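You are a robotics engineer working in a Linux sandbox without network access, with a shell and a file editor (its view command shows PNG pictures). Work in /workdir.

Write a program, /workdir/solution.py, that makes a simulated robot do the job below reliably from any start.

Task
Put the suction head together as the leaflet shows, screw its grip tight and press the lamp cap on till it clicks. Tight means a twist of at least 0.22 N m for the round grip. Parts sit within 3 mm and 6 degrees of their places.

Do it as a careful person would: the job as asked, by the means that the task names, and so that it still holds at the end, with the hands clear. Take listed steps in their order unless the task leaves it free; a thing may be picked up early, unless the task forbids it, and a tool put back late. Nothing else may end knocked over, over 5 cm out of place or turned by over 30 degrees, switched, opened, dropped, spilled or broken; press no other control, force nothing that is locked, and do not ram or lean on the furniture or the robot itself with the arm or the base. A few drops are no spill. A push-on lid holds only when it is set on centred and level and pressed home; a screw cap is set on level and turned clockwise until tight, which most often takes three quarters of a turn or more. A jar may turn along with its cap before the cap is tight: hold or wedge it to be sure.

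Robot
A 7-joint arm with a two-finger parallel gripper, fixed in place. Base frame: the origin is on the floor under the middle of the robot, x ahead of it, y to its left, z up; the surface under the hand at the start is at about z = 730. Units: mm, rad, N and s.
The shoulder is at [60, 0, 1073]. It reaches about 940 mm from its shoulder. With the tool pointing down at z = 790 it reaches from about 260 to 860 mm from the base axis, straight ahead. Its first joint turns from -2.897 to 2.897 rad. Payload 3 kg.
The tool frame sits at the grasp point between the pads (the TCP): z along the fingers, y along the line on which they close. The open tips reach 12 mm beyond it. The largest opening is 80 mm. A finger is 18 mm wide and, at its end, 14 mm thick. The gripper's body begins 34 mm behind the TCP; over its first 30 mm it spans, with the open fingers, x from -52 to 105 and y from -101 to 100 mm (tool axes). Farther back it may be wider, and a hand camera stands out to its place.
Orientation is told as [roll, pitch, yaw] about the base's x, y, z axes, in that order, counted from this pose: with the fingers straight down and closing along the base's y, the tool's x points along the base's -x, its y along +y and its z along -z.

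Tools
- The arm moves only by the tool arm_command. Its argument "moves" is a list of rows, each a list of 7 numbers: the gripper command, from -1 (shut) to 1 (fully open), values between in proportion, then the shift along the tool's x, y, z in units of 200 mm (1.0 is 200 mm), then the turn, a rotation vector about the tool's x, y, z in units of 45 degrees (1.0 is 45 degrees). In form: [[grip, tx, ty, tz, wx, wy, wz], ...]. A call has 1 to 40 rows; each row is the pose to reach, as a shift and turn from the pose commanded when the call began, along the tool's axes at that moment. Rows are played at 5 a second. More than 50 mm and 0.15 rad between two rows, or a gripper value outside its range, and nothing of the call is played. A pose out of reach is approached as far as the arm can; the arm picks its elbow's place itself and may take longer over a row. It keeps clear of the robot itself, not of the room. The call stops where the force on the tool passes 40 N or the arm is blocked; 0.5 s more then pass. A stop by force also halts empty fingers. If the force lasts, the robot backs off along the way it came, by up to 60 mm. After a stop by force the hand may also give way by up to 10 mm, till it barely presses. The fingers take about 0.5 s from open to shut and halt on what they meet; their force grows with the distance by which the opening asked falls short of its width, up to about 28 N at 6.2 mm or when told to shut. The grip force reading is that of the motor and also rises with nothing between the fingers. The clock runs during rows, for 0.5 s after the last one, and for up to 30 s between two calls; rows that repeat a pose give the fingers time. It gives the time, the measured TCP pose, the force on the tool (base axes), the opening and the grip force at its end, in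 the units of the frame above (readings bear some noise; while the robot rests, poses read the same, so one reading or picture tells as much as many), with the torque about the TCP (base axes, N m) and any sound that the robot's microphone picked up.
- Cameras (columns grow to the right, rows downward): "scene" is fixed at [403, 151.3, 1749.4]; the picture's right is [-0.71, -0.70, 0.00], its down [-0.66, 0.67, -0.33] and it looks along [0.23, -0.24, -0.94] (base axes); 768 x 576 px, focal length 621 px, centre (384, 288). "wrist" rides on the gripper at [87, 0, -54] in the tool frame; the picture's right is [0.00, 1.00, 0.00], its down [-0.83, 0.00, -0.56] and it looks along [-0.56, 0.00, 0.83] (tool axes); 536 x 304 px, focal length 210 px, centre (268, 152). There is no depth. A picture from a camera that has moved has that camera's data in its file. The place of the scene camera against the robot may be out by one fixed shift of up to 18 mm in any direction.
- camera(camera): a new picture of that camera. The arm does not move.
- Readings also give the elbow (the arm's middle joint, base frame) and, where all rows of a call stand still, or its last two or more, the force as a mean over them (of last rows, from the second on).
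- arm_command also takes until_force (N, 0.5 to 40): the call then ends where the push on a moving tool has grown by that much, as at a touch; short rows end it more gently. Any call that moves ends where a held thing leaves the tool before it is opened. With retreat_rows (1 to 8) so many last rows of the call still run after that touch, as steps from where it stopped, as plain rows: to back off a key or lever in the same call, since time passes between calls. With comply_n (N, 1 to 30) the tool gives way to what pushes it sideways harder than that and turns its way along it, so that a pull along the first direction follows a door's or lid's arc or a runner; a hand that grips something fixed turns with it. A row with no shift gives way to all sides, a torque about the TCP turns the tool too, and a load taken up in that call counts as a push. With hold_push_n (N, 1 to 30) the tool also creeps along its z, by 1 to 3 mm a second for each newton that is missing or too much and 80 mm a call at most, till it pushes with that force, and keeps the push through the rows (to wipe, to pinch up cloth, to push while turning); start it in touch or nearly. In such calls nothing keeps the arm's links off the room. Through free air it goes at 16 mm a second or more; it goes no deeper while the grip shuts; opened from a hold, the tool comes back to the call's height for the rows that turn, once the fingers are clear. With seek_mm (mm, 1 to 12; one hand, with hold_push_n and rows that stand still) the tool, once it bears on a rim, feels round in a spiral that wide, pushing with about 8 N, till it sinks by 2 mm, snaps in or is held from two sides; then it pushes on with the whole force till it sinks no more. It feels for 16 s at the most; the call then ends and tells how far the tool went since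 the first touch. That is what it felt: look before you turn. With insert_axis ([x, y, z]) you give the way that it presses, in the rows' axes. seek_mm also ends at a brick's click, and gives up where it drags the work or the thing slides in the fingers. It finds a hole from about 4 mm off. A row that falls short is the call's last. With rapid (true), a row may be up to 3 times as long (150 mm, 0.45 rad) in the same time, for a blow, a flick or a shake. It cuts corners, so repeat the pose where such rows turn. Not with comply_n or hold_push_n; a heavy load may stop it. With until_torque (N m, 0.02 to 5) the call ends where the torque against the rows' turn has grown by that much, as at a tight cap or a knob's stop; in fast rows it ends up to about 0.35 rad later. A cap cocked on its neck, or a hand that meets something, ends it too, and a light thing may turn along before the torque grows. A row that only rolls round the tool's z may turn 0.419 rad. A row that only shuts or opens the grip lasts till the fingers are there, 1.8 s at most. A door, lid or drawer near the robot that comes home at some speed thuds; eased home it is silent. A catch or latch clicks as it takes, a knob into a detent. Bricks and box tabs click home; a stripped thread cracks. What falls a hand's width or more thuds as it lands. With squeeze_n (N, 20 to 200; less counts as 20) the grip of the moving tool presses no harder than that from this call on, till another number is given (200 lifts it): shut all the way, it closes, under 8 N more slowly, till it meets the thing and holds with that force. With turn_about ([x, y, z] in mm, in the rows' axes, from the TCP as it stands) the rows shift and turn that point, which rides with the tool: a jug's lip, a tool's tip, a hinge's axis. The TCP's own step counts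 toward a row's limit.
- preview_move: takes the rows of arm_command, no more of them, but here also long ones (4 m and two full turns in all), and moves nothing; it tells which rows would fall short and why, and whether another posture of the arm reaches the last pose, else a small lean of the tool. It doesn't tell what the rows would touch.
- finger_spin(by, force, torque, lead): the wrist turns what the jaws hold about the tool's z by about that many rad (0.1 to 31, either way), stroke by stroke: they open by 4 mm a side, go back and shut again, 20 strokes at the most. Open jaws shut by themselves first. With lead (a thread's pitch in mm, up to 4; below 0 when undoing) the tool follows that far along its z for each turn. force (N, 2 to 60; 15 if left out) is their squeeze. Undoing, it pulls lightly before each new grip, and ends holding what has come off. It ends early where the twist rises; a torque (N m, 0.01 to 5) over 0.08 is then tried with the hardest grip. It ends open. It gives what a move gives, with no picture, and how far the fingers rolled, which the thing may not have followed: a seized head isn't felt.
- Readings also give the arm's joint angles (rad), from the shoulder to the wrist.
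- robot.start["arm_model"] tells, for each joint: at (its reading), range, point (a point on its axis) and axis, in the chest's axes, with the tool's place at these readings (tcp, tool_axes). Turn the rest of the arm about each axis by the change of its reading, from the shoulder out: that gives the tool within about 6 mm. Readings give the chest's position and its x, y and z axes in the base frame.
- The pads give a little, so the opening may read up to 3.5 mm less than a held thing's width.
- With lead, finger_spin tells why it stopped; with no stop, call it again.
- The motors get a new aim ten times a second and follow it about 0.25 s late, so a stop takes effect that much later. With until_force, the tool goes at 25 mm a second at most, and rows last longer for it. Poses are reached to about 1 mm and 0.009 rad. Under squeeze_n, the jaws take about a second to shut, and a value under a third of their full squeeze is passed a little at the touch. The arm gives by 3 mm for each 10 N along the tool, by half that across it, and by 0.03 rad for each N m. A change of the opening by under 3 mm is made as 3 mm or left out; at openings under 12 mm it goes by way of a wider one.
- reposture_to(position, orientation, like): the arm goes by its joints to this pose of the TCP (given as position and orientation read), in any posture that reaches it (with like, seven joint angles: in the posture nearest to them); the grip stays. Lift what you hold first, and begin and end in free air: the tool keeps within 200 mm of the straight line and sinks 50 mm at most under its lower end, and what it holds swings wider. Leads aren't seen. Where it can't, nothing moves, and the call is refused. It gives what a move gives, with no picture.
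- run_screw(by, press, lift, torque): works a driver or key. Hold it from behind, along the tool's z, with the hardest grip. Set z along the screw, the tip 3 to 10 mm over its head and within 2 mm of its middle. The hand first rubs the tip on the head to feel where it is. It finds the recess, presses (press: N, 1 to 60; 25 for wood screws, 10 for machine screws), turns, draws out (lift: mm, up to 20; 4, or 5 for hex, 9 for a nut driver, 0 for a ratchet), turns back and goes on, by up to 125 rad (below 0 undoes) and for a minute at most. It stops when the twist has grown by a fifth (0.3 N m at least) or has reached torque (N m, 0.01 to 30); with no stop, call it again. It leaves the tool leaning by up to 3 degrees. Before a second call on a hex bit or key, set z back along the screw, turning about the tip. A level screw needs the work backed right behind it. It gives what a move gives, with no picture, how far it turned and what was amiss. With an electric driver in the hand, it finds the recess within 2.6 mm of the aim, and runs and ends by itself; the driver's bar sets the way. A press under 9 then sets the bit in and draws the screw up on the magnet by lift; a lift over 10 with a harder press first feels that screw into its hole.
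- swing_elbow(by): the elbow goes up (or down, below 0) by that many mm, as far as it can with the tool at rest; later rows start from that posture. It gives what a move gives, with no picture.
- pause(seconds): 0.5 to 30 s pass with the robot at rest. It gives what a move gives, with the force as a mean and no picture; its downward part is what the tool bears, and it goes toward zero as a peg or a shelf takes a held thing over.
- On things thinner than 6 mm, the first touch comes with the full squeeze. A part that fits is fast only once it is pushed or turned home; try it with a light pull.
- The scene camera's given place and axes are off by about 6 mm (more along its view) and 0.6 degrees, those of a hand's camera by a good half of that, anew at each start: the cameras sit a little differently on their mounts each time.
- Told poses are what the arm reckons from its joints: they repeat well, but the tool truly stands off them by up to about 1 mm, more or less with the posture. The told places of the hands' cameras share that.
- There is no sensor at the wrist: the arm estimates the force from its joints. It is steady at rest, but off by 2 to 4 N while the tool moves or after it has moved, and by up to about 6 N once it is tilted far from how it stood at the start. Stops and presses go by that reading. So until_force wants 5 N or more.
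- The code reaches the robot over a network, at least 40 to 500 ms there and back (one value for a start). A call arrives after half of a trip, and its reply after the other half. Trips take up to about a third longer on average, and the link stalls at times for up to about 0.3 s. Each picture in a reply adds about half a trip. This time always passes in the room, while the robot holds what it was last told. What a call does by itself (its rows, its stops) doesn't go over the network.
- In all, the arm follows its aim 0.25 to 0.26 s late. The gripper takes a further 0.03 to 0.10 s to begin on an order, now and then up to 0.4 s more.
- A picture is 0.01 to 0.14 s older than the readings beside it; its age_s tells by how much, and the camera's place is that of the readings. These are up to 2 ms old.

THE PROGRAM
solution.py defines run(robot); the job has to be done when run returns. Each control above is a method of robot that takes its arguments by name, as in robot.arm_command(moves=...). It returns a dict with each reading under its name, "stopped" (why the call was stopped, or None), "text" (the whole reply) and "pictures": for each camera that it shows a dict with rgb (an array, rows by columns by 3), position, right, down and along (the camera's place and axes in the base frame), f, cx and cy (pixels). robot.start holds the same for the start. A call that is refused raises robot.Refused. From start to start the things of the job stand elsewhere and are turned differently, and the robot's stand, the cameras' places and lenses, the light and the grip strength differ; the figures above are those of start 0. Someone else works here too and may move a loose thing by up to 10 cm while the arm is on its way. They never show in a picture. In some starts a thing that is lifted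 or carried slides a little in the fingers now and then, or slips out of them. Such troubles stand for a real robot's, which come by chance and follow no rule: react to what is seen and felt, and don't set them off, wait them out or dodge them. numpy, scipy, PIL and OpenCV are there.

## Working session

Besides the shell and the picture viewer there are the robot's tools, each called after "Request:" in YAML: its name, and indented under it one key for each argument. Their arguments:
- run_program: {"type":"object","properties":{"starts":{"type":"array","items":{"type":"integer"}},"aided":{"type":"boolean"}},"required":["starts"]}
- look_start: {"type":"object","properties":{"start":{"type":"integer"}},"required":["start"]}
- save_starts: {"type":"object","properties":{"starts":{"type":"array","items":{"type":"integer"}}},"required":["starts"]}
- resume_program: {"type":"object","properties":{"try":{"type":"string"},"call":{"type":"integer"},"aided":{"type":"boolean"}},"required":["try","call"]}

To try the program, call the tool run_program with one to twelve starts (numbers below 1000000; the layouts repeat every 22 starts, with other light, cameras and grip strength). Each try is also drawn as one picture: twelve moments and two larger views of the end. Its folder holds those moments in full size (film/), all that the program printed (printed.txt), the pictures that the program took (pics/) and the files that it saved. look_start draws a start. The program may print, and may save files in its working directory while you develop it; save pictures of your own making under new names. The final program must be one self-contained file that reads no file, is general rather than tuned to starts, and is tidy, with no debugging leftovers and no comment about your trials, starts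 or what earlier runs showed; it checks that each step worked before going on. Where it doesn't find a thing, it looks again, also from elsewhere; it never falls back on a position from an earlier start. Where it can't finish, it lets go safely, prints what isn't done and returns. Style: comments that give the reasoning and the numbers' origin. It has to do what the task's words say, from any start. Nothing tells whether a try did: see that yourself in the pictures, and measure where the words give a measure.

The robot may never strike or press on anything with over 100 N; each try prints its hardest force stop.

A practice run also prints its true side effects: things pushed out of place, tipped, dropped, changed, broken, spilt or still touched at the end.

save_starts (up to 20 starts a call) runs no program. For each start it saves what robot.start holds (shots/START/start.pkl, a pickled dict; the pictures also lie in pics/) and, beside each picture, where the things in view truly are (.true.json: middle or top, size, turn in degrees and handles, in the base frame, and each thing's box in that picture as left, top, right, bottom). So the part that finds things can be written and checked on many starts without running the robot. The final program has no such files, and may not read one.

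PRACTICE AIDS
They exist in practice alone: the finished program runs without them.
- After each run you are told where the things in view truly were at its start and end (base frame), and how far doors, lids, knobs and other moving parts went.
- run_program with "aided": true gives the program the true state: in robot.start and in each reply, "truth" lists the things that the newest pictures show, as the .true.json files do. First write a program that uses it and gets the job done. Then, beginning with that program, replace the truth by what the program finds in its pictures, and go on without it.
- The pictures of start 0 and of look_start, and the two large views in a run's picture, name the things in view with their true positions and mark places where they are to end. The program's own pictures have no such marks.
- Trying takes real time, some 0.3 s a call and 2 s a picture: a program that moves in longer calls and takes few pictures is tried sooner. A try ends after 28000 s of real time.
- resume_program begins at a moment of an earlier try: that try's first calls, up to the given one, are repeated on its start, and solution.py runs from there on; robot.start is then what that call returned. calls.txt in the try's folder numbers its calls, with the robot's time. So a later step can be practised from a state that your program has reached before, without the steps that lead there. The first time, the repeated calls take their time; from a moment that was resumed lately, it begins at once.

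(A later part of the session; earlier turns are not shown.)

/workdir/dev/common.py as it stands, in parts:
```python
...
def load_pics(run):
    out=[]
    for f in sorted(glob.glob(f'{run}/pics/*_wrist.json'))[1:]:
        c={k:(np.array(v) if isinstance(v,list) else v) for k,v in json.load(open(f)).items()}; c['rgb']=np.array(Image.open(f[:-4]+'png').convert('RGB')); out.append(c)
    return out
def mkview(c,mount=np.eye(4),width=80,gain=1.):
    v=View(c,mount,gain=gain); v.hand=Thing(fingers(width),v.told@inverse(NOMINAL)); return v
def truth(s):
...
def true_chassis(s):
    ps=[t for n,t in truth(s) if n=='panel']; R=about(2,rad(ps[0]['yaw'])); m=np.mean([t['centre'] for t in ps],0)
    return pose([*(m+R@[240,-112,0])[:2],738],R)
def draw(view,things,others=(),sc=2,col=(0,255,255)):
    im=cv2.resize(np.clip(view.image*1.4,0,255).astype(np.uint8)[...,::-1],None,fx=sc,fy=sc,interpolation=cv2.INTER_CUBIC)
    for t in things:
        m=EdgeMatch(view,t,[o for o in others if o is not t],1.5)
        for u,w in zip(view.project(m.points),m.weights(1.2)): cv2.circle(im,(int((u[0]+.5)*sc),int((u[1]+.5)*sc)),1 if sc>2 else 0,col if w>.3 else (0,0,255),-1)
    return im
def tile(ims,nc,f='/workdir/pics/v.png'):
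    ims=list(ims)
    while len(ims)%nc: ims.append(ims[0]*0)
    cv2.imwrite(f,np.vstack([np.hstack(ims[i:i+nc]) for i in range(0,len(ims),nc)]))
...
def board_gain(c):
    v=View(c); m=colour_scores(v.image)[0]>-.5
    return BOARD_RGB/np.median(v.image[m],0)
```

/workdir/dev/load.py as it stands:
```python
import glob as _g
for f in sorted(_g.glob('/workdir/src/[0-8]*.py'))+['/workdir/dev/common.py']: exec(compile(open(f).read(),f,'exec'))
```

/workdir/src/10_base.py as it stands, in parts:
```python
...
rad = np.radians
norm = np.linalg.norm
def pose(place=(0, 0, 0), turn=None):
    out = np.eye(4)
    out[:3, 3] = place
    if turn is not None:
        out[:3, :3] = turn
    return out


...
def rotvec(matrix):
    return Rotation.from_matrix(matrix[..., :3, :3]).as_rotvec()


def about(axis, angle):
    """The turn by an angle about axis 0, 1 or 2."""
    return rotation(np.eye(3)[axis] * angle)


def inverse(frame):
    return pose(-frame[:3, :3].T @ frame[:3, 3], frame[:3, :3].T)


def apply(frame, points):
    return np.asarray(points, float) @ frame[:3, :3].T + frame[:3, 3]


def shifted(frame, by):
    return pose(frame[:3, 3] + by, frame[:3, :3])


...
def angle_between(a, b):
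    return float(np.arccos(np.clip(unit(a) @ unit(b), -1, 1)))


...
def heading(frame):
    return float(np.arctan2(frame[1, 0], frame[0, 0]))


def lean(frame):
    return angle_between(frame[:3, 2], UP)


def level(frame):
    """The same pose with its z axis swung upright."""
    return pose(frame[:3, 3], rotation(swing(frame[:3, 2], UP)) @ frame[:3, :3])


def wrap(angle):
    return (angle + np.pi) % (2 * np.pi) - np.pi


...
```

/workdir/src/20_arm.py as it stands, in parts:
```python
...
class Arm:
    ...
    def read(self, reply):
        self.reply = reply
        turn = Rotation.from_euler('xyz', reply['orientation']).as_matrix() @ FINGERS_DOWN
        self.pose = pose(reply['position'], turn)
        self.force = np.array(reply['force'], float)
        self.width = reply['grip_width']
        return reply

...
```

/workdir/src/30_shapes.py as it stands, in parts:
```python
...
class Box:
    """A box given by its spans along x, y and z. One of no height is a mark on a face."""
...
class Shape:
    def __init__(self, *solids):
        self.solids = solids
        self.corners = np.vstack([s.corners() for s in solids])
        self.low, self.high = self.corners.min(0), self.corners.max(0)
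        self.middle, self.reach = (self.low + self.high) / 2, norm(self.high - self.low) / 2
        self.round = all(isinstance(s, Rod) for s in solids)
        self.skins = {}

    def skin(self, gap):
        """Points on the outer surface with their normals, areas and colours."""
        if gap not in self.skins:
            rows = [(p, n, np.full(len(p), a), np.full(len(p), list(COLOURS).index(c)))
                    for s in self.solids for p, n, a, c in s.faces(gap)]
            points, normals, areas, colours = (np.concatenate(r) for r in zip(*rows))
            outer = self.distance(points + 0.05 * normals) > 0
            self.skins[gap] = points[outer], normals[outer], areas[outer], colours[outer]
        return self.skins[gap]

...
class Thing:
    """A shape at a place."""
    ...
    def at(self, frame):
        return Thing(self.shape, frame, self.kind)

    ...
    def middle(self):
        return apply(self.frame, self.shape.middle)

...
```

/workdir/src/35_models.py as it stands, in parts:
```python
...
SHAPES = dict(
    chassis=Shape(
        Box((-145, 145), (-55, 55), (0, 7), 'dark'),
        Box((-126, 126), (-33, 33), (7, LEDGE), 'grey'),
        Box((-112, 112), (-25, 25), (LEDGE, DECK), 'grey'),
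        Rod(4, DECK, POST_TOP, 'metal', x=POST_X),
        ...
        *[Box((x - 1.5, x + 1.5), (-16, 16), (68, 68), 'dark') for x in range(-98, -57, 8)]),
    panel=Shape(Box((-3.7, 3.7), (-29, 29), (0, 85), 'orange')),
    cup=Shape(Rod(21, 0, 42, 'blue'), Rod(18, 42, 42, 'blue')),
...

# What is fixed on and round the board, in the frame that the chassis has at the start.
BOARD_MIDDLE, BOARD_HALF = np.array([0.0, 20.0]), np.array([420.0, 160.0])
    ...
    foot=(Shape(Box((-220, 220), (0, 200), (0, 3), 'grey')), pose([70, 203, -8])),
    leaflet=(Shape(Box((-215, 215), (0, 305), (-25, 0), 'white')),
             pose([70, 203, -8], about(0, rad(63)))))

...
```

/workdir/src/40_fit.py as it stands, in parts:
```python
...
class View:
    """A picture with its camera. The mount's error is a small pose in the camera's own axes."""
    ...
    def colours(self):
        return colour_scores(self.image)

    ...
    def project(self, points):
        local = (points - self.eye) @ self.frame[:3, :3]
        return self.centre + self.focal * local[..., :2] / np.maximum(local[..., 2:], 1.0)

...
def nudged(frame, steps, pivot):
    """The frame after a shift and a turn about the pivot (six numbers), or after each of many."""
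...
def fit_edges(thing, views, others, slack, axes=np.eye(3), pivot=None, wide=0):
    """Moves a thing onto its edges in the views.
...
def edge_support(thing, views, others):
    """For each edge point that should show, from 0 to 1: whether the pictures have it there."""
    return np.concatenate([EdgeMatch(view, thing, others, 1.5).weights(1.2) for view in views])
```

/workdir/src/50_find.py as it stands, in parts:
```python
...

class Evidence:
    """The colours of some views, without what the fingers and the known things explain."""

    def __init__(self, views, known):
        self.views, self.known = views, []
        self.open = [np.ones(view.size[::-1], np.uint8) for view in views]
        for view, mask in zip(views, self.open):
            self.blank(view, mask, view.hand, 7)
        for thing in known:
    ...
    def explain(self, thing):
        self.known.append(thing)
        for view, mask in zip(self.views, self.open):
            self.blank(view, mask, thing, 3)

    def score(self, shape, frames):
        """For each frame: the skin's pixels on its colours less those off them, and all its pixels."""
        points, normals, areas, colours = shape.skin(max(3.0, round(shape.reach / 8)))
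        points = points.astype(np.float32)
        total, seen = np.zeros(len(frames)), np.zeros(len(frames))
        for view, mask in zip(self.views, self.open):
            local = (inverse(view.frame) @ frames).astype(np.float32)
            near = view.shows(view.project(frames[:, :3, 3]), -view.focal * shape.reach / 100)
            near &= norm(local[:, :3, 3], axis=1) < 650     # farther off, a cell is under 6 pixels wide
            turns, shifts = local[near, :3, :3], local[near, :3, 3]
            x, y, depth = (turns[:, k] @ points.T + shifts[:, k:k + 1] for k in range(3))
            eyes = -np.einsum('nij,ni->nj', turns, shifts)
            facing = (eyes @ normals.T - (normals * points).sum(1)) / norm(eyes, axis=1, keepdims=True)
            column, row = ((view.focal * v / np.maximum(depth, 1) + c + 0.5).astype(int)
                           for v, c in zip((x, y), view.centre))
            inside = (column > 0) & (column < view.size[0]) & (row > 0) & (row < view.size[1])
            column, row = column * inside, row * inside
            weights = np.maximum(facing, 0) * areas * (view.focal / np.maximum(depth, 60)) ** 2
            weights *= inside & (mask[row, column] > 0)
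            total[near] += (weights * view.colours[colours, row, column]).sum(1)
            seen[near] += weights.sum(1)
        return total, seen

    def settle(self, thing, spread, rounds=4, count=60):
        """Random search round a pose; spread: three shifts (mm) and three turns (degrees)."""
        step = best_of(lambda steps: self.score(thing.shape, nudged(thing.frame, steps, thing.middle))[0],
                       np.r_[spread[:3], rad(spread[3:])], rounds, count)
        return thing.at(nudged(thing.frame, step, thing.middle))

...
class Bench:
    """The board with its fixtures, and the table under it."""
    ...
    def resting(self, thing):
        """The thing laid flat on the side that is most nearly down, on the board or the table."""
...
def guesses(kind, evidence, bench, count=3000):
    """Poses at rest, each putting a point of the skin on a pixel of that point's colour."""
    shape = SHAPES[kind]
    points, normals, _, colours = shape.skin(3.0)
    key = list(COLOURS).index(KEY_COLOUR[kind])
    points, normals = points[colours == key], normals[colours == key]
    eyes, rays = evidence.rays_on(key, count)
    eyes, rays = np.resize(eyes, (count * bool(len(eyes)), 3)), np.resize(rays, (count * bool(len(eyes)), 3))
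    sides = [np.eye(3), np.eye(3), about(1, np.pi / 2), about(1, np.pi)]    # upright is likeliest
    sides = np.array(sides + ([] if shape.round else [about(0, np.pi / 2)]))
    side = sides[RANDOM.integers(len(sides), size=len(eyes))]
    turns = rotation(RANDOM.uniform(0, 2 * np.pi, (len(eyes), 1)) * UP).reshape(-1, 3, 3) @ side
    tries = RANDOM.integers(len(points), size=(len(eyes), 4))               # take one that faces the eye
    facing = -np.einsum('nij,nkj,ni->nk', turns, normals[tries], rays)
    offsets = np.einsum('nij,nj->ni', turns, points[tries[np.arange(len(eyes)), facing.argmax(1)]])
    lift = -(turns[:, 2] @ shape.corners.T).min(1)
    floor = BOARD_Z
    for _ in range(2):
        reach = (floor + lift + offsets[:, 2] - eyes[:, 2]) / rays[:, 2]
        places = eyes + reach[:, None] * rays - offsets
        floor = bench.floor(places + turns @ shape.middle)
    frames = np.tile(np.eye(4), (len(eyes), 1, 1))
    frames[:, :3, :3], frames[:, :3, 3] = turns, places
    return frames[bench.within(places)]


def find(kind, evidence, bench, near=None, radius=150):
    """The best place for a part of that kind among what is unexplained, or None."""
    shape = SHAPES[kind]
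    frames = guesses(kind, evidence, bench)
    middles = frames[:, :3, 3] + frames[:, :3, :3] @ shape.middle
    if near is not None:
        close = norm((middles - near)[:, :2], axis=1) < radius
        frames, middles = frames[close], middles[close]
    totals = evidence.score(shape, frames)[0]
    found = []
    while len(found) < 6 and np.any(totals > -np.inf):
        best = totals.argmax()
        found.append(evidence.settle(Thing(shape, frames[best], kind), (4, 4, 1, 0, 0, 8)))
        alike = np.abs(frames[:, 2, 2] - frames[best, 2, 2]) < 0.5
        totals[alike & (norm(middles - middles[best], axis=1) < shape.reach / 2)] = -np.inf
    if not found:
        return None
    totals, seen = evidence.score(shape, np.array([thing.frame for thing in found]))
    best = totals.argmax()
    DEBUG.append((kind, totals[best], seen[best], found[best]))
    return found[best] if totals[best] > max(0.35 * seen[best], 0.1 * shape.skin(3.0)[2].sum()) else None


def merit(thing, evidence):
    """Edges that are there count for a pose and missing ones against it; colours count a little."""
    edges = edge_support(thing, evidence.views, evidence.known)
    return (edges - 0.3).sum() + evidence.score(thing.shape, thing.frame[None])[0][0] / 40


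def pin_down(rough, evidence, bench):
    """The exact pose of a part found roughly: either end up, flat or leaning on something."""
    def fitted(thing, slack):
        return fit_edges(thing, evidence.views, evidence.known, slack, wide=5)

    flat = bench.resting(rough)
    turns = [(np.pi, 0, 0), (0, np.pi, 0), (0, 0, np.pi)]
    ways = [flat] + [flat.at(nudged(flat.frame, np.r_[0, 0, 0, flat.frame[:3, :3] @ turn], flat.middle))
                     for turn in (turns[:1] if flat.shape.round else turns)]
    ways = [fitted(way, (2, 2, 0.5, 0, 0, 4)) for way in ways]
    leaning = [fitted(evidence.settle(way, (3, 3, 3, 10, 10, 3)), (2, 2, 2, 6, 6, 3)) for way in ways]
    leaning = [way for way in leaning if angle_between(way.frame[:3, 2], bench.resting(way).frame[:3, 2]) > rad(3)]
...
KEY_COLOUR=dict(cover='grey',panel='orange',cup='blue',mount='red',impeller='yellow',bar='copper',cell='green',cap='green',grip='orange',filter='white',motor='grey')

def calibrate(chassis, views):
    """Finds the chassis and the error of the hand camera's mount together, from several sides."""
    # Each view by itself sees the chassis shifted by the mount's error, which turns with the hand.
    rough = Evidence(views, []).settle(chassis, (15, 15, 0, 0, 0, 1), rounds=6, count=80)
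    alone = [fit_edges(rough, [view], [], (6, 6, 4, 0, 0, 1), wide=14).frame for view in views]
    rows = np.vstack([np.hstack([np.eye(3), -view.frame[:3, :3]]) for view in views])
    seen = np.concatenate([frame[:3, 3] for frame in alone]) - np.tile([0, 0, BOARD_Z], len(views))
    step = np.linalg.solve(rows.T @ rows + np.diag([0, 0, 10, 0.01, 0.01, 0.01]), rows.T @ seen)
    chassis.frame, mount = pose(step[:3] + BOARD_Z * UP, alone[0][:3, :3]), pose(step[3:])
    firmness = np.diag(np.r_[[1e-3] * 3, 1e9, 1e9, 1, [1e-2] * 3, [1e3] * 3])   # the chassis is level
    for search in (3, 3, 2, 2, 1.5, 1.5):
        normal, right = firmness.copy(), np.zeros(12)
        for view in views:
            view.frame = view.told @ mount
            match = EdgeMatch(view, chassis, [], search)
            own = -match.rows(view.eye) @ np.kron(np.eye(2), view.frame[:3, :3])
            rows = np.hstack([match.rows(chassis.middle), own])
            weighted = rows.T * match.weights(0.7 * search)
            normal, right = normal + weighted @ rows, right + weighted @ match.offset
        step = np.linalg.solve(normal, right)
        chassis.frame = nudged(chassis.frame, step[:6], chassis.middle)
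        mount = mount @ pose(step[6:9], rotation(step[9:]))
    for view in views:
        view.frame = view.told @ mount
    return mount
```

View /workdir/pics/v.png

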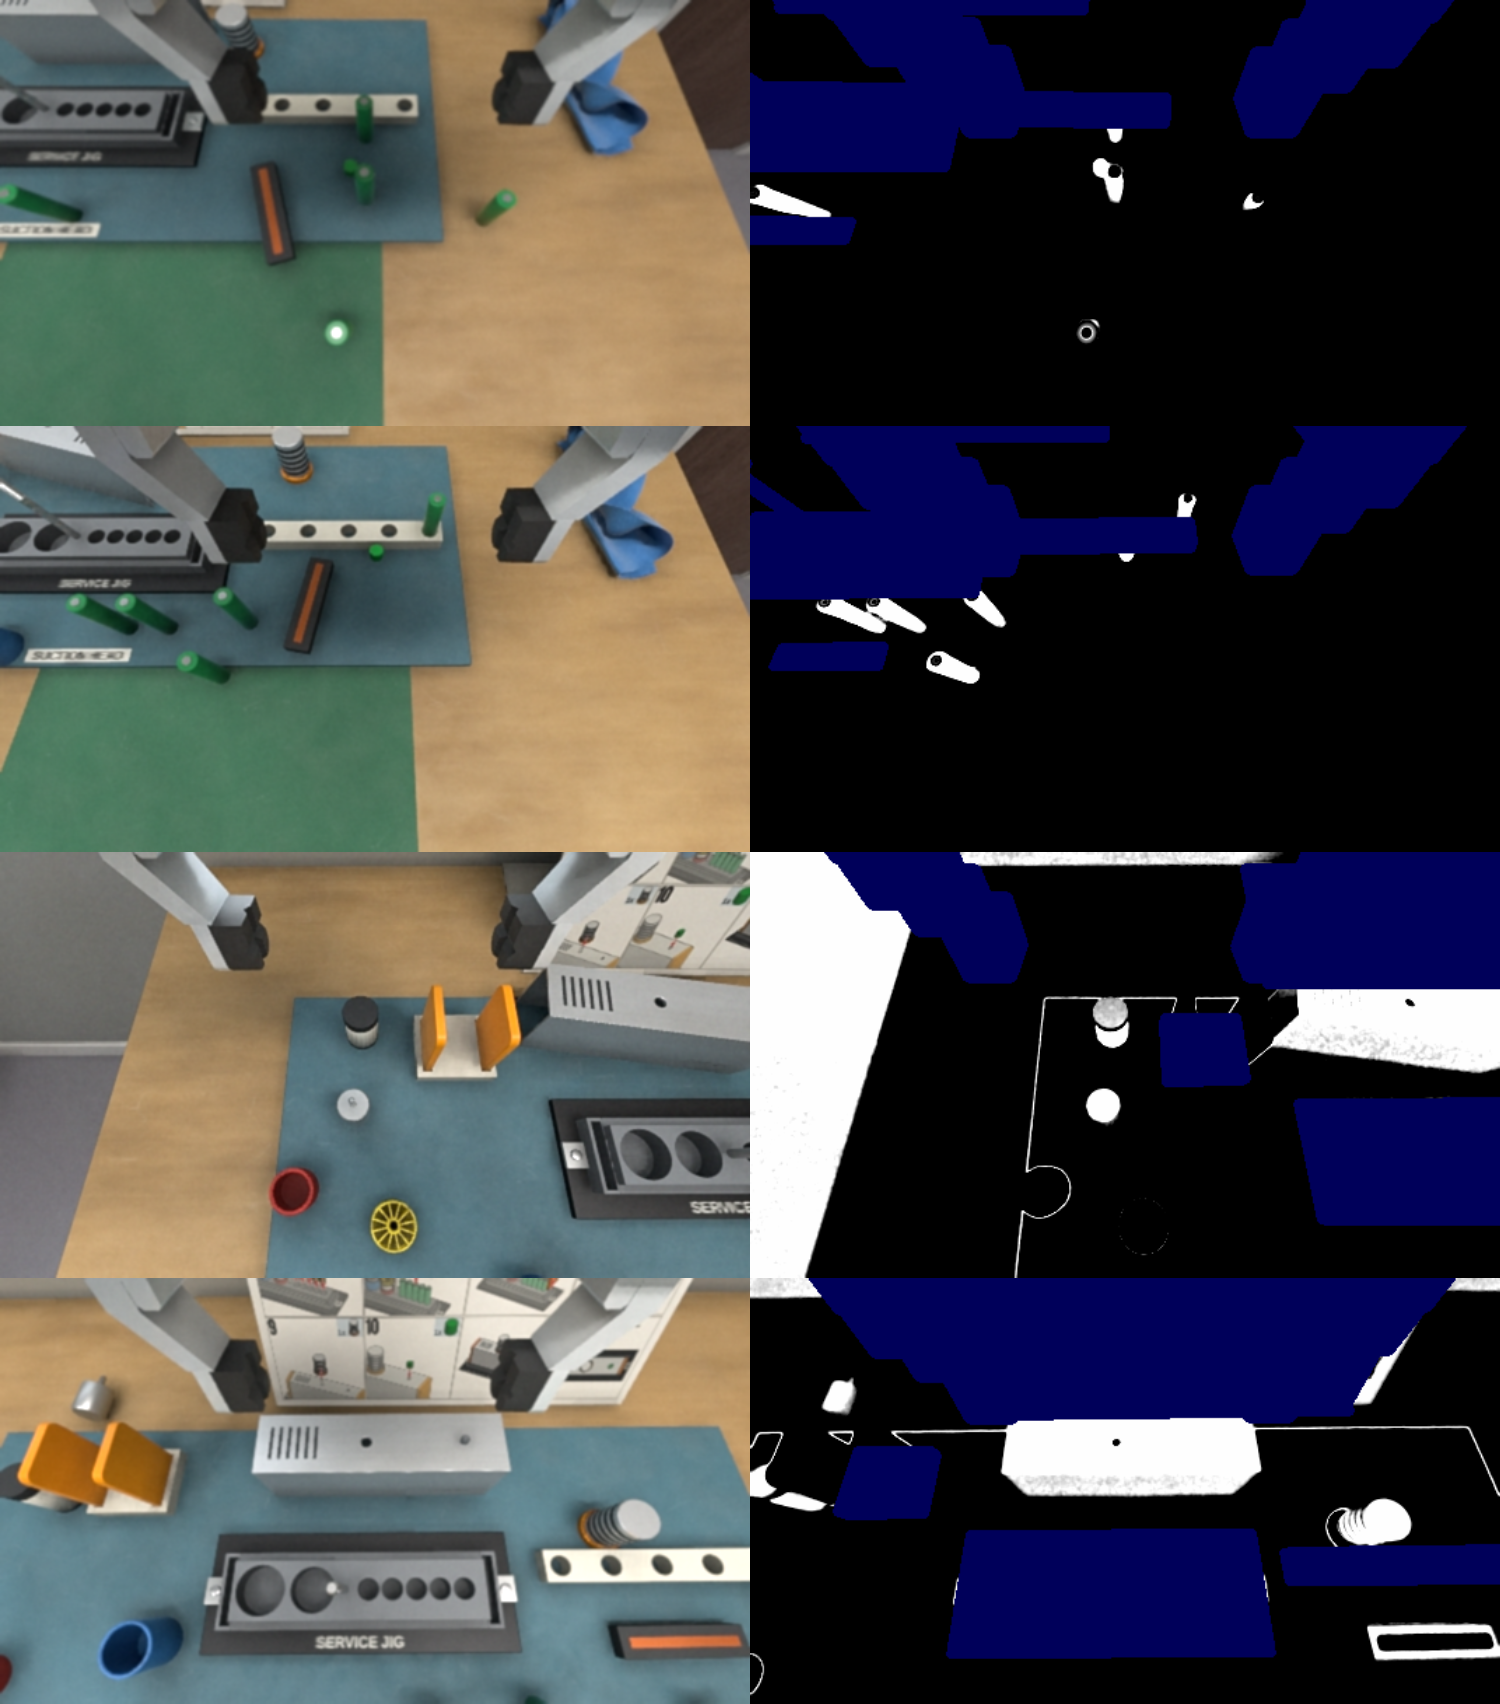

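```bash
cd /workdir; cat > src/25_colours.py <<'E'


# ----------------------------------------------------------------------------------------------
# Colours. Pictures are first scaled so that the board reads BOARD_RGB, which takes out the
# camera's cast. A colour is then one or more spans of ln(G/R), ln(B/G) and ln(brightness).
# ----------------------------------------------------------------------------------------------

BOARD_RGB = np.array([62.0, 84.0, 90.0])
ANY = (-9, 9)
NEUTRAL = (-0.09, 0.14), (-0.15, 0.1)
COLOURS = dict(
    white=[(*NEUTRAL, (3.7, 9))],
    grey=[(*NEUTRAL, (3.8, 9))],
    dark=[(*NEUTRAL, (0, 4.35))],
    ribs=[(*NEUTRAL, (0, 4.7))],
    metal=[(*NEUTRAL, ANY)],
    red=[((-9, -0.42), (-0.28, 0.2), ANY)],
    blue=[((0.25, 9), (0.19, 9), ANY)],
    yellow=[((-0.26, 0.1), (-9, -0.52), ANY)],
    orange=[((-0.8, -0.28), (-9, -0.5), ANY)],
    # Glossy parts also mirror the wood under them, and they go pale in the lamp's glare.
    green=[((0.53, 9), (-9, -0.1), ANY), ((0.1, 9), (-9, -0.31), ANY), ((0.1, 9), (-9, -0.06), (4.7, 9))],
    copper=[((-0.8, -0.32), (-0.8, -0.2), ANY), ((-0.8, -0.1), (-0.9, -0.4), (5.0, 9))],
    board=[((0.16, 0.42), (-0.06, 0.18), ANY)],
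    table=[((-0.3, -0.08), (-0.46, -0.2), ANY), ((0.3, 0.55), (-0.34, -0.14), ANY)])    # wood, mat
COLOUR = {name: index for index, name in enumerate(COLOURS)}
GREYS = slice(0, 5)
SOFTNESS = 0.05, 0.05, 0.2                      # about twice the grain of each measure


def colour_scores(image):
    """For each colour and pixel: from 1, well inside the colour's spans, to -1, well outside."""
    image = np.maximum(image, 0) + 5            # the 5 calms the grain of dark pixels
    logs = np.log(image)
    measures = logs[..., 1] - logs[..., 0], logs[..., 2] - logs[..., 1], np.log(image.mean(-1))

    def depth_in(spans):
        return np.min([np.minimum(m - low, high - m) / soft
                       for m, (low, high), soft in zip(measures, spans, SOFTNESS)], 0)

    scores = np.array([np.max([depth_in(spans) for spans in choices], 0)
                       for choices in COLOURS.values()], np.float32).clip(-1, 1)
    scores[COLOUR['metal']] = scores[COLOUR['metal']].clip(-0.3, 1)     # it mirrors anything
    return scores
E
python3 - <<'E'
s=open('src/30_shapes.py').read()
s=s.replace("list(COLOURS).index(c)","COLOUR[c]")
s=s.replace("""        self.skins = {}
""","""        self.colours = {s.colour for s in solids}
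        self.skins = {}
""",1)
open('src/30_shapes.py','w').write(s)
s=open('src/35_models.py').read()
s=s.replace("panel=Shape(Box((-3.7, 3.7), (-29, 29), (0, 85), 'orange')),","""panel=Shape(Box((-3.7, 3.7), (-29, 29), (0, 80), 'orange'),
                Box((-3.7, 3.7), (-24, 24), (80, 85), 'orange')),       # its top corners are round""")
s=s.replace("Shape(Box((-215, 215), (0, 305), (-25, 0), 'white')),\n             pose([70, 203, -8], about(0, rad(63)))))","Shape(Box((-215, 215), (0, 305), (-40, 0), 'white')),\n             pose([70, 203, -8], about(0, rad(70)))))")
s=s.replace('''# What is fixed''','''
# The loose parts, in the order in which they are looked for (large and plain ones first): how
# many there are, and the colour that gives each away.
KIT = dict(cover=(1, 'grey'), panel=(2, 'orange'), cup=(1, 'blue'), mount=(1, 'red'),
           impeller=(1, 'yellow'), bar=(1, 'copper'), cell=(5, 'green'), cap=(1, 'green'),
           grip=(1, 'orange'), filter=(1, 'white'), motor=(1, 'grey'))

# What is fixed''').replace('\n\n\n# The loose','\n\n# The loose')
open('src/35_models.py','w').write(s)

s=open('src/50_find.py').read()
a=s.index('class Evidence'); b=s.index('    def score(')
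s=s[:a]+'''def silhouette(view, thing, rim):
    mask = np.zeros(view.size[::-1], np.uint8)
    for solid in thing.shape.solids:
        corners = view.project(apply(thing.frame, solid.corners()))
        outline = cv2.convexHull(corners.clip(-2e4, 2e4).round().astype(np.int32))
        cv2.fillConvexPoly(mask, outline, 1)
        cv2.polylines(mask, [outline], True, 1, rim)
    return mask > 0


class Evidence:
    """The colours of some views, without what the fingers and the known things explain."""

    def __init__(self, views, known):
        self.views, self.known = views, []
        self.maps = [view.colours.copy() for view in views]
        for view, scores in zip(views, self.maps):
            # The floor and the walls are grey too, so greys count only over the table.
            table = (scores[[COLOUR['board'], COLOUR['table']]].max(0) > 0).astype(np.uint8)
            table = cv2.findNonZero(cv2.erode(table, np.ones((7, 7))))
            if table is not None:
                scores[GREYS] *= cv2.fillConvexPoly(np.zeros_like(scores[0]), cv2.convexHull(table), 1)
            scores[:, silhouette(view, view.hand, 7)] = 0
        for thing in known:
            self.explain(thing)

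    def explain(self, thing):
        """Blanks a thing out; in front of a grey one, other colours still tell of something else."""
        self.known.append(thing)
        plain = thing.kind != 'leaflet' and all(COLOUR[c] < GREYS.stop for c in thing.shape.colours)
        for view, scores in zip(self.views, self.maps):
            mask = silhouette(view, thing, 3)
            scores[:, mask] = np.maximum(scores[:, mask], 0) * plain
            scores[GREYS, mask] = 0

'''+s[b:]
s=s.replace("""        for view, mask in zip(self.views, self.open):
            local""","""        for view, scores in zip(self.views, self.maps):
            local""")
s=s.replace("""            column, row = column * inside, row * inside
            weights = np.maximum(facing, 0) * areas * (view.focal / np.maximum(depth, 60)) ** 2
            weights *= inside & (mask[row, column] > 0)
            total[near] += (weights * view.colours[colours, row, column]).sum(1)
            seen[near] += weights.sum(1)
""","""            pixels = inside * np.maximum(facing, 0) * areas * (view.focal / np.maximum(depth, 60)) ** 2
            votes = pixels * scores[colours, row * inside, column * inside]
            total[near] += votes.sum(1)
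            seen[near] += np.abs(votes).sum(1)
""")
s=s.replace("""        for view, mask in zip(self.views, self.open):
            patches = cv2.erode((view.colours[colour] > 0.3) * mask, np.ones((3, 3)))""","""        for view, scores in zip(self.views, self.maps):
            patches = cv2.erode((scores[colour] > 0.3).astype(np.uint8), np.ones((3, 3)))""")
s=s.replace("list(COLOURS).index(KEY_COLOUR[kind])","COLOUR[KIT[kind][1]]")
a=s.index('def find('); b=s.index('def calibrate')
s=s[:a]+'''def find(kind, evidence, bench, near=None, radius=150):
    """The best place for a part of that kind among what is unexplained, or None."""
    shape = SHAPES[kind]
    frames = guesses(kind, evidence, bench)
    middles = frames[:, :3, 3] + frames[:, :3, :3] @ shape.middle
    if near is not None:
        close = norm((middles - near)[:, :2], axis=1) < radius
        frames, middles = frames[close], middles[close]
    totals = evidence.score(shape, frames)[0]
    found = []
    while len(found) < 6 and np.any(totals > -np.inf):
        best = totals.argmax()
        found.append(evidence.settle(Thing(shape, frames[best], kind), (4, 4, 1, 0, 0, 8)))
        alike = np.abs(frames[:, 2, 2] - frames[best, 2, 2]) < 0.5
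        totals[alike & (norm(middles - middles[best], axis=1) < shape.reach / 2)] = -np.inf
    if not found:
        return None
    totals, seen = evidence.score(shape, np.array([thing.frame for thing in found]))
    for best in np.argsort(-totals)[:3]:
        if totals[best] > 0.3 * seen[best] > 0:
            thing = pin_down(found[best], evidence, bench)
            DEBUG.append((kind, totals[best], seen[best], edge_support(thing, evidence.views, evidence.known).mean()))
            if agreement(thing, evidence.views, evidence.known) > 0.42:
                return thing
    return None


def merit(thing, evidence):
    """Edges that are there count for a pose and missing ones against it; colours count a little."""
    edges = edge_support(thing, evidence.views, evidence.known)
    return (edges - 0.3).sum() + evidence.score(thing.shape, thing.frame[None])[0][0] / 25


def pin_down(rough, evidence, bench):
    """The exact pose of a part found roughly: any side up, flat or leaning on something.

    Parts are set out upright, so any other pose has to fit a good deal better to be believed.
    """
    def rated(thing, slack):
        thing = fit_edges(thing, evidence.views, evidence.known, slack, wide=5)
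        value = merit(thing, evidence)
        return value + 0.12 * abs(value) * (lean(thing.frame) < rad(45)), thing

    def turned(thing, turn):
        step = np.r_[0, 0, 0, thing.frame[:3, :3] @ turn]
        return bench.resting(thing.at(nudged(thing.frame, step, thing.middle)))

    flat = bench.resting(rough)
    ways = [flat, turned(flat, [np.pi, 0, 0])]
    if flat.shape.reach < 2 * (flat.shape.high - flat.shape.low).min() and lean(flat.frame) > 1:
        ways.append(bench.resting(flat.at(level(flat.frame))))      # a squat part looks alike any way up
        ways[-1] = ways[-1].at(shifted(ways[-1].frame, (flat.middle - ways[-1].middle) * [1, 1, 0]))
        ways[-1] = evidence.settle(ways[-1], (4, 4, 0, 0, 0, 0))
    if not flat.shape.round:
        ways += [turned(way, [0, 0, np.pi]) for way in ways[:2]]
    ways = sorted((rated(way, (2, 2, 0.5, 0, 0, 4)) for way in ways), key=lambda way: -way[0])
    for _, way in ways[:2]:
        value, way = rated(evidence.settle(way, (3, 3, 3, 10, 10, 3)), (2, 2, 2, 6, 6, 3))
        if angle_between(way.frame[:3, 2], bench.resting(way).frame[:3, 2]) > rad(4):
            ways.append((value - 0.1 * abs(value), way))
    DEBUG.append([(round(np.degrees(lean(w.frame))),round(m)) for m,w in ways])
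    return max(ways, key=lambda way: way[0])[1]


DEBUG=[]


'''+s[b:]
open('src/50_find.py','w').write(s)
s=open('src/40_fit.py').read()
s+='''

def agreement(thing, views, others):
    """The share of its edges that the pictures have: 0.55 to 0.9 when right, about 0.2 by chance."""
    support = edge_support(thing, views, others)
    return support.sum() / (len(support) + 3)
'''
open('src/40_fit.py','w').write(s)
s=open('dev/common.py').read()
s=s.replace("colour_scores(v.image)[0]","colour_scores(v.image)[COLOUR['board']]")
open('dev/common.py','w').write(s)
E
cat > dev/t_leaf.py <<'E'
exec(open('dev/load.py').read())
CAL=pickle.load(open('dev/cal.pkl','rb'))
for s in [1,3,8,17,18,42]:
    P=load_pics(f'runs/006_start{s}'); M,CH=CAL[s]; V=[mkview(c,M) for c in P[:10]]
    th=Thing(Shape(Box((-210,210),(0,297),(0,0),'white')),CH@pose([70,207,-8],about(0,rad(70))))
    th=fit_edges(th,V,[],(5,5,1,6,0,0),axes=CH[:3,:3],pivot=th.frame[:3,3],wide=25); d=inverse(CH)@th.frame
    print(s,d[:3,3].round(1),np.degrees(rotvec(d)).round(1),agreement(th,V,[]))
E
python3 dev/t_leaf.py
cat > dev/t_find.py <<'E'
exec(open('dev/load.py').read())
import sys
CAL=pickle.load(open('dev/cal.pkl','rb'))
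for s in [int(a) for a in sys.argv[1:]]:
    P=load_pics(f'runs/006_start{s}'); g=board_gain(P[0]); M,CH=CAL[s]
    V=[mkview(c,M,gain=g) for c in P[:10]]; b=Bench(CH); t0=time.time()
    ev=Evidence(V,b.fixtures+[Thing(SHAPES['chassis'],CH,'chassis')]); TR=truth(s); ok=[]
    for kind,(n,_) in KIT.items():
        for _ in range(n):
            DEBUG.clear(); th=find(kind,ev,b)
            if th is None: print('  ',kind,'NOT FOUND',[np.round(d[1:],2) for d in DEBUG[1::2]]); continue
            d=DEBUG[-1]; ev.explain(th)
            ts=[t for k,t in TR if k==kind]
            if not ts: print('  ',kind,'no truth',th.middle.round()); continue
            t=min(ts,key=lambda t:norm(th.middle-t['centre'])); e=th.middle-t['centre']; le=np.degrees(lean(th.frame))
            dy=0 if th.shape.round else np.degrees(wrap((heading(th.frame)-rad(t['yaw']))*(1 if kind=='cover' else 2)))
            if norm(e)>5.5 or abs(le-t['tilt'])>4 or abs(dy)>3: print('  ',kind,e.round(),'lean',round(le),t['tilt'],'dyaw',round(dy),'score',round(d[1]),round(d[1]/d[2],2),'sup',round(d[3],2),DEBUG[-2])
            else: ok.append((round(d[1]/d[2],2).item(),round(d[3],2).item(),kind))
    print(s,round(time.time()-t0,1),min(ok),min(ok,key=lambda o:o[1]),flush=True)
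E
cat > dev/par.sh <<'E'
export OMP_NUM_THREADS=1 OPENBLAS_NUM_THREADS=1
python3 $1 $2 > /tmp/a.txt 2>&1 & python3 $1 $3 > /tmp/b.txt 2>&1; wait; cat /tmp/a.txt /tmp/b.txt
E
sh dev/par.sh dev/t_find.py "1 3 6 8 15 17" "18 21 33 35 42"
```

```text
1 [ 70.8 212.9  -7.1] [70.8 -0.   0. ] 0.2829782475572179
3 [ 67.7 215.1  -8. ] [60.5  0.  -0. ] 0.4732274517491236
8 [ 58.1 212.5  -5.7] [64.3 -0.   0. ] 0.48649270872437533
17 [ 70.5 208.   -5.3] [61.9 -0.   0. ] 0.4367313470609794
18 [ 70.6 207.6  -4.6] [62.3 -0.   0. ] 0.3940942691833109
42 [ 79.9 217.1  -6.8] [68.7  0.  -0. ] 0.46181902309365574
   panel [2. 0. 1.] lean 180 0 dyaw 0 score 8832 1.0 sup 0.63 [(180, 455), (180, 454), (0, 443), (0, 443)]
   cell [ 5. -3.  1.] lean 10 0 dyaw 0 score 131 0.34 sup 0.7 [(0, 34), (0, 34), (180, 21), (10, 37)]
   motor NOT FOUND [array([748.36, 780.79,   0.36]), array([741.71, 811.41,   0.39]), array([727.1 , 739.08,   0.33])]
1 17.5 (0.62, 0.58, 'grip') (0.63, 0.57, 'cell')
   panel [ 1. -1.  1.] lean 180 0 dyaw -1 score 7584 1.0 sup 0.7 [(180, 437), (180, 436), (0, 423), (0, 423)]
   panel [ 0. -1.  1.] lean 180 0 dyaw 0 score 4556 0.95 sup 0.66 [(180, 285), (180, 283), (0, 282), (0, 280)]
3 15.0 (0.44, 0.72, 'bar') (0.95, 0.58, 'cell')
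   panel [1. 3. 1.] lean 180 0 dyaw 0 score 9432 1.0 sup 0.64 [(180, 491), (180, 491), (0, 454), (0, 453)]
   cell [2. 7. 0.] lean 90 90 dyaw 0 score 1867 0.97 sup 0.52 [(90, 87), (90, 87), (0, -30)]
6 15.1 (0.6, 0.58, 'motor') (0.65, 0.58, 'grip')
   panel [ 2. -0.  1.] lean 180 0 dyaw 0 score 8481 1.0 sup 0.65 [(180, 446), (180, 445), (0, 421), (0, 421)]
   panel [ 1. -0.  1.] lean 180 0 dyaw -1 score 4722 0.97 sup 0.69 [(180, 302), (180, 300), (0, 294), (0, 293)]
8 15.0 (0.48, 0.69, 'cell') (0.71, 0.62, 'cell')
   panel [-0.  3.  1.] lean 180 0 dyaw -1 score 9090 1.0 sup 0.64 [(180, 476), (180, 476), (0, 465), (0, 463)]
   panel [-1.  2.  1.] lean 180 0 dyaw -1 score 4736 0.97 sup 0.66 [(180, 287), (180, 286), (0, 281), (0, 278)]
15 15.4 (0.49, 0.57, 'motor') (0.71, 0.54, 'cell')
   panel [-1.  1.  1.] lean 180 0 dyaw 1 score 8554 1.0 sup 0.7 [(180, 481), (180, 481), (0, 450), (0, 449)]
   panel [-2. -0.  1.] lean 180 0 dyaw -1 score 4482 0.98 sup 0.7 [(180, 294), (180, 294), (0, 289), (0, 288)]
17 17.0 (0.48, 0.59, 'motor') (0.81, 0.55, 'cell')
   panel NOT FOUND [array([7148.89, 7260.95,    0.29]), array([6529.55, 7005.79,    0.34]), array([6234.93, 7362.43,    0.4 ])]
18 20.6 (0.43, 0.52, 'motor') (0.43, 0.52, 'motor')
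   cover [ 7. -1. -0.] lean 95 0 dyaw 180 score 40849 0.89 sup 0.46 [(90, 1484), (90, 1480), (90, 919), (90, 917), (96, 1630), (95, 1706)]
   panel [ 1. -1.  2.] lean 180 0 dyaw -1 score 6627 0.97 sup 0.69 [(180, 369), (180, 369), (0, 367), (0, 363)]
   panel [ 1. -1.  2.] lean 180 0 dyaw 0 score 4123 0.99 sup 0.75 [(180, 299), (180, 299), (0, 297), (0, 297)]
   cap [ 3. -1. -1.] lean 0 90 dyaw 0 score 545 0.99 sup 0.65 [(0, 52), (0, 51), (180, 48), (5, 46)]
21 14.9 (0.51, 0.67, 'motor') (0.97, 0.62, 'cell')
   panel [-1.  1.  0.] lean 180 0 dyaw 1 score 8549 1.0 sup 0.73 [(180, 474), (180, 472), (0, 460), (0, 460)]
   cell [-0. -6. -1.] lean 10 0 dyaw 0 score 184 0.36 sup 0.78 [(0, 41), (0, 41), (180, 29), (10, 47)]
   cap [-1.  1.  1.] lean 5 0 dyaw 0 score 601 0.99 sup 0.8 [(0, 77), (0, 75), (180, 70), (5, 77)]
33 15.6 (0.6, 0.63, 'motor') (0.65, 0.63, 'cell')
   panel NOT FOUND [array([7203.88, 7920.22,    0.37]), array([7089.82, 7308.82,    0.3 ]), array([6428.12, 7107.02,    0.29])]
   panel NOT FOUND [array([7130.1 , 7211.77,    0.29]), array([7035.81, 7905.91,    0.38]), array([6461.9 , 7097.58,    0.32])]
   grip NOT FOUND [array([2608.83, 2697.72,    0.2 ]), array([2549.84, 2656.63,    0.21]), array([2530.82, 2632.65,    0.2 ])]
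   motor [ -24. -548.   -4.] lean 173 0 dyaw 0 score 2290 0.96 sup 0.58 [(180, 134), (0, 116), (0, 107), (173, 140)]
35 20.8 (0.58, 0.65, 'cell') (0.58, 0.65, 'cell')
42 17.0 (0.62, 0.63, 'cell') (1.0, 0.59, 'panel')
```

```bash
cd /workdir; sed -i "s/Shape(Box((-215, 215), (0, 305), (-40, 0), 'white'))/Shape(Box((-220, 220), (0, 305), (-40, 0), 'white'))/; s/about(0, rad(70))/about(0, rad(64))/" src/35_models.py
cat > dev/t_map.py <<'E'
exec(open('dev/load.py').read())
import sys
CAL=pickle.load(open('dev/cal.pkl','rb')); ims=[]
for a in sys.argv[1:]:
    s,i,c=a.split(','); s=int(s); P=load_pics(f'runs/006_start{s}'); g=board_gain(P[0]); M,CH=CAL[s]
    v=mkview(P[int(i)],M,gain=g); ev=Evidence([v],Bench(CH).fixtures+[Thing(SHAPES['chassis'],CH)])
    m=((ev.maps[0][COLOUR[c]]+1)*127).astype(np.uint8); m=np.dstack([m]*3)
    ims+=[x[::-1,::-1] for x in (np.clip(v.image*1.3,0,255).astype(np.uint8)[...,::-1],m)]
tile(ims,2)
E
python3 dev/t_map.py 35,8,orange 18,9,orange 1,9,metal
```

```text
(no output)
```

View /workdir/pics/v.png

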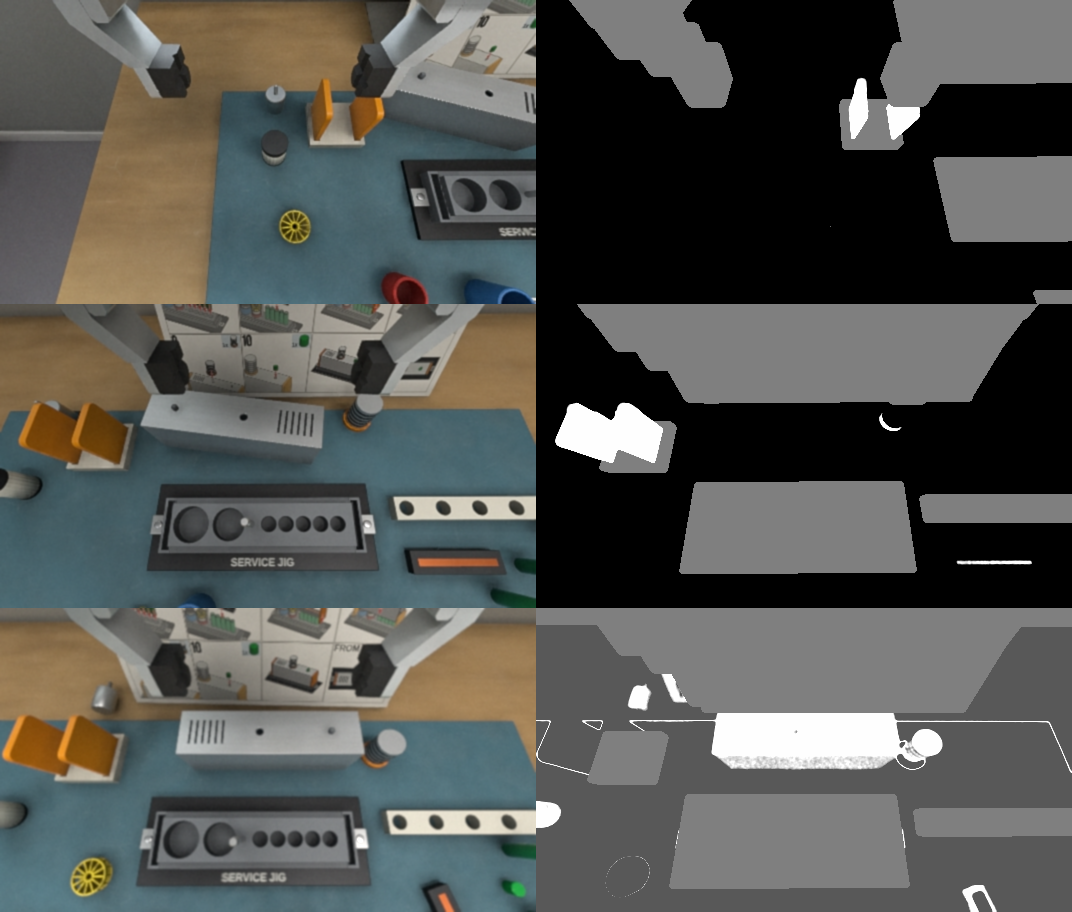

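```bash
cd /workdir; cat > dev/t_leaf.py <<'E'
exec(open('dev/load.py').read())
ims=[]
for s in [0,1,3,8,17,20]:
    c=pickle.load(open(f'shots/{s}/start.pkl','rb'))['pictures']['scene']; v=View(c); CH=true_chassis(s)
    ch=fit_edges(Thing(SHAPES['chassis'],CH),[v],[],(10,10,0,0,0,1),wide=14); CH=ch.frame
    th=Thing(Shape(Box((-210,210),(0,297),(0,0),'white')),CH@pose([70,207,-8],about(0,rad(63))))
    t2=fit_edges(th,[v],[],(10,10,1,6,0,3),axes=CH[:3,:3],pivot=th.frame[:3,3],wide=25); d=inverse(CH)@t2.frame
    print(s,d[:3,3].round(1),np.degrees(rotvec(d)).round(1),agreement(t2,[v],[]))
    im=draw(v,[th,ch],sc=1.5); u=v.project(th.middle)*1.5; ims.append(cv2.getRectSubPix(im,(520,520),(float(u[0]),float(u[1]))))
tile(ims,3)
E
python3 dev/t_leaf.py
```

```text
0 [ 71.5 208.8  -6.5] [58.5 -0.2 -0.3] 0.8201045740994216
1 [ 66.5 211.9  -8. ] [57.7 -0.5 -0.8] 0.5708812075981528
3 [ 72.1 214.2  -8.5] [56.3 -0.6 -0.9] 0.8291233650261098
8 [ 57.6 212.6  -9.6] [58.8 -0.3 -0.5] 0.8271409393590127
17 [ 78.7 210.3  -7.1] [56.3  0.1  0.2] 0.8063053966121844
20 [105.  214.2  -7.5] [58.8 -0.1 -0.2] 0.9125619442147029
```

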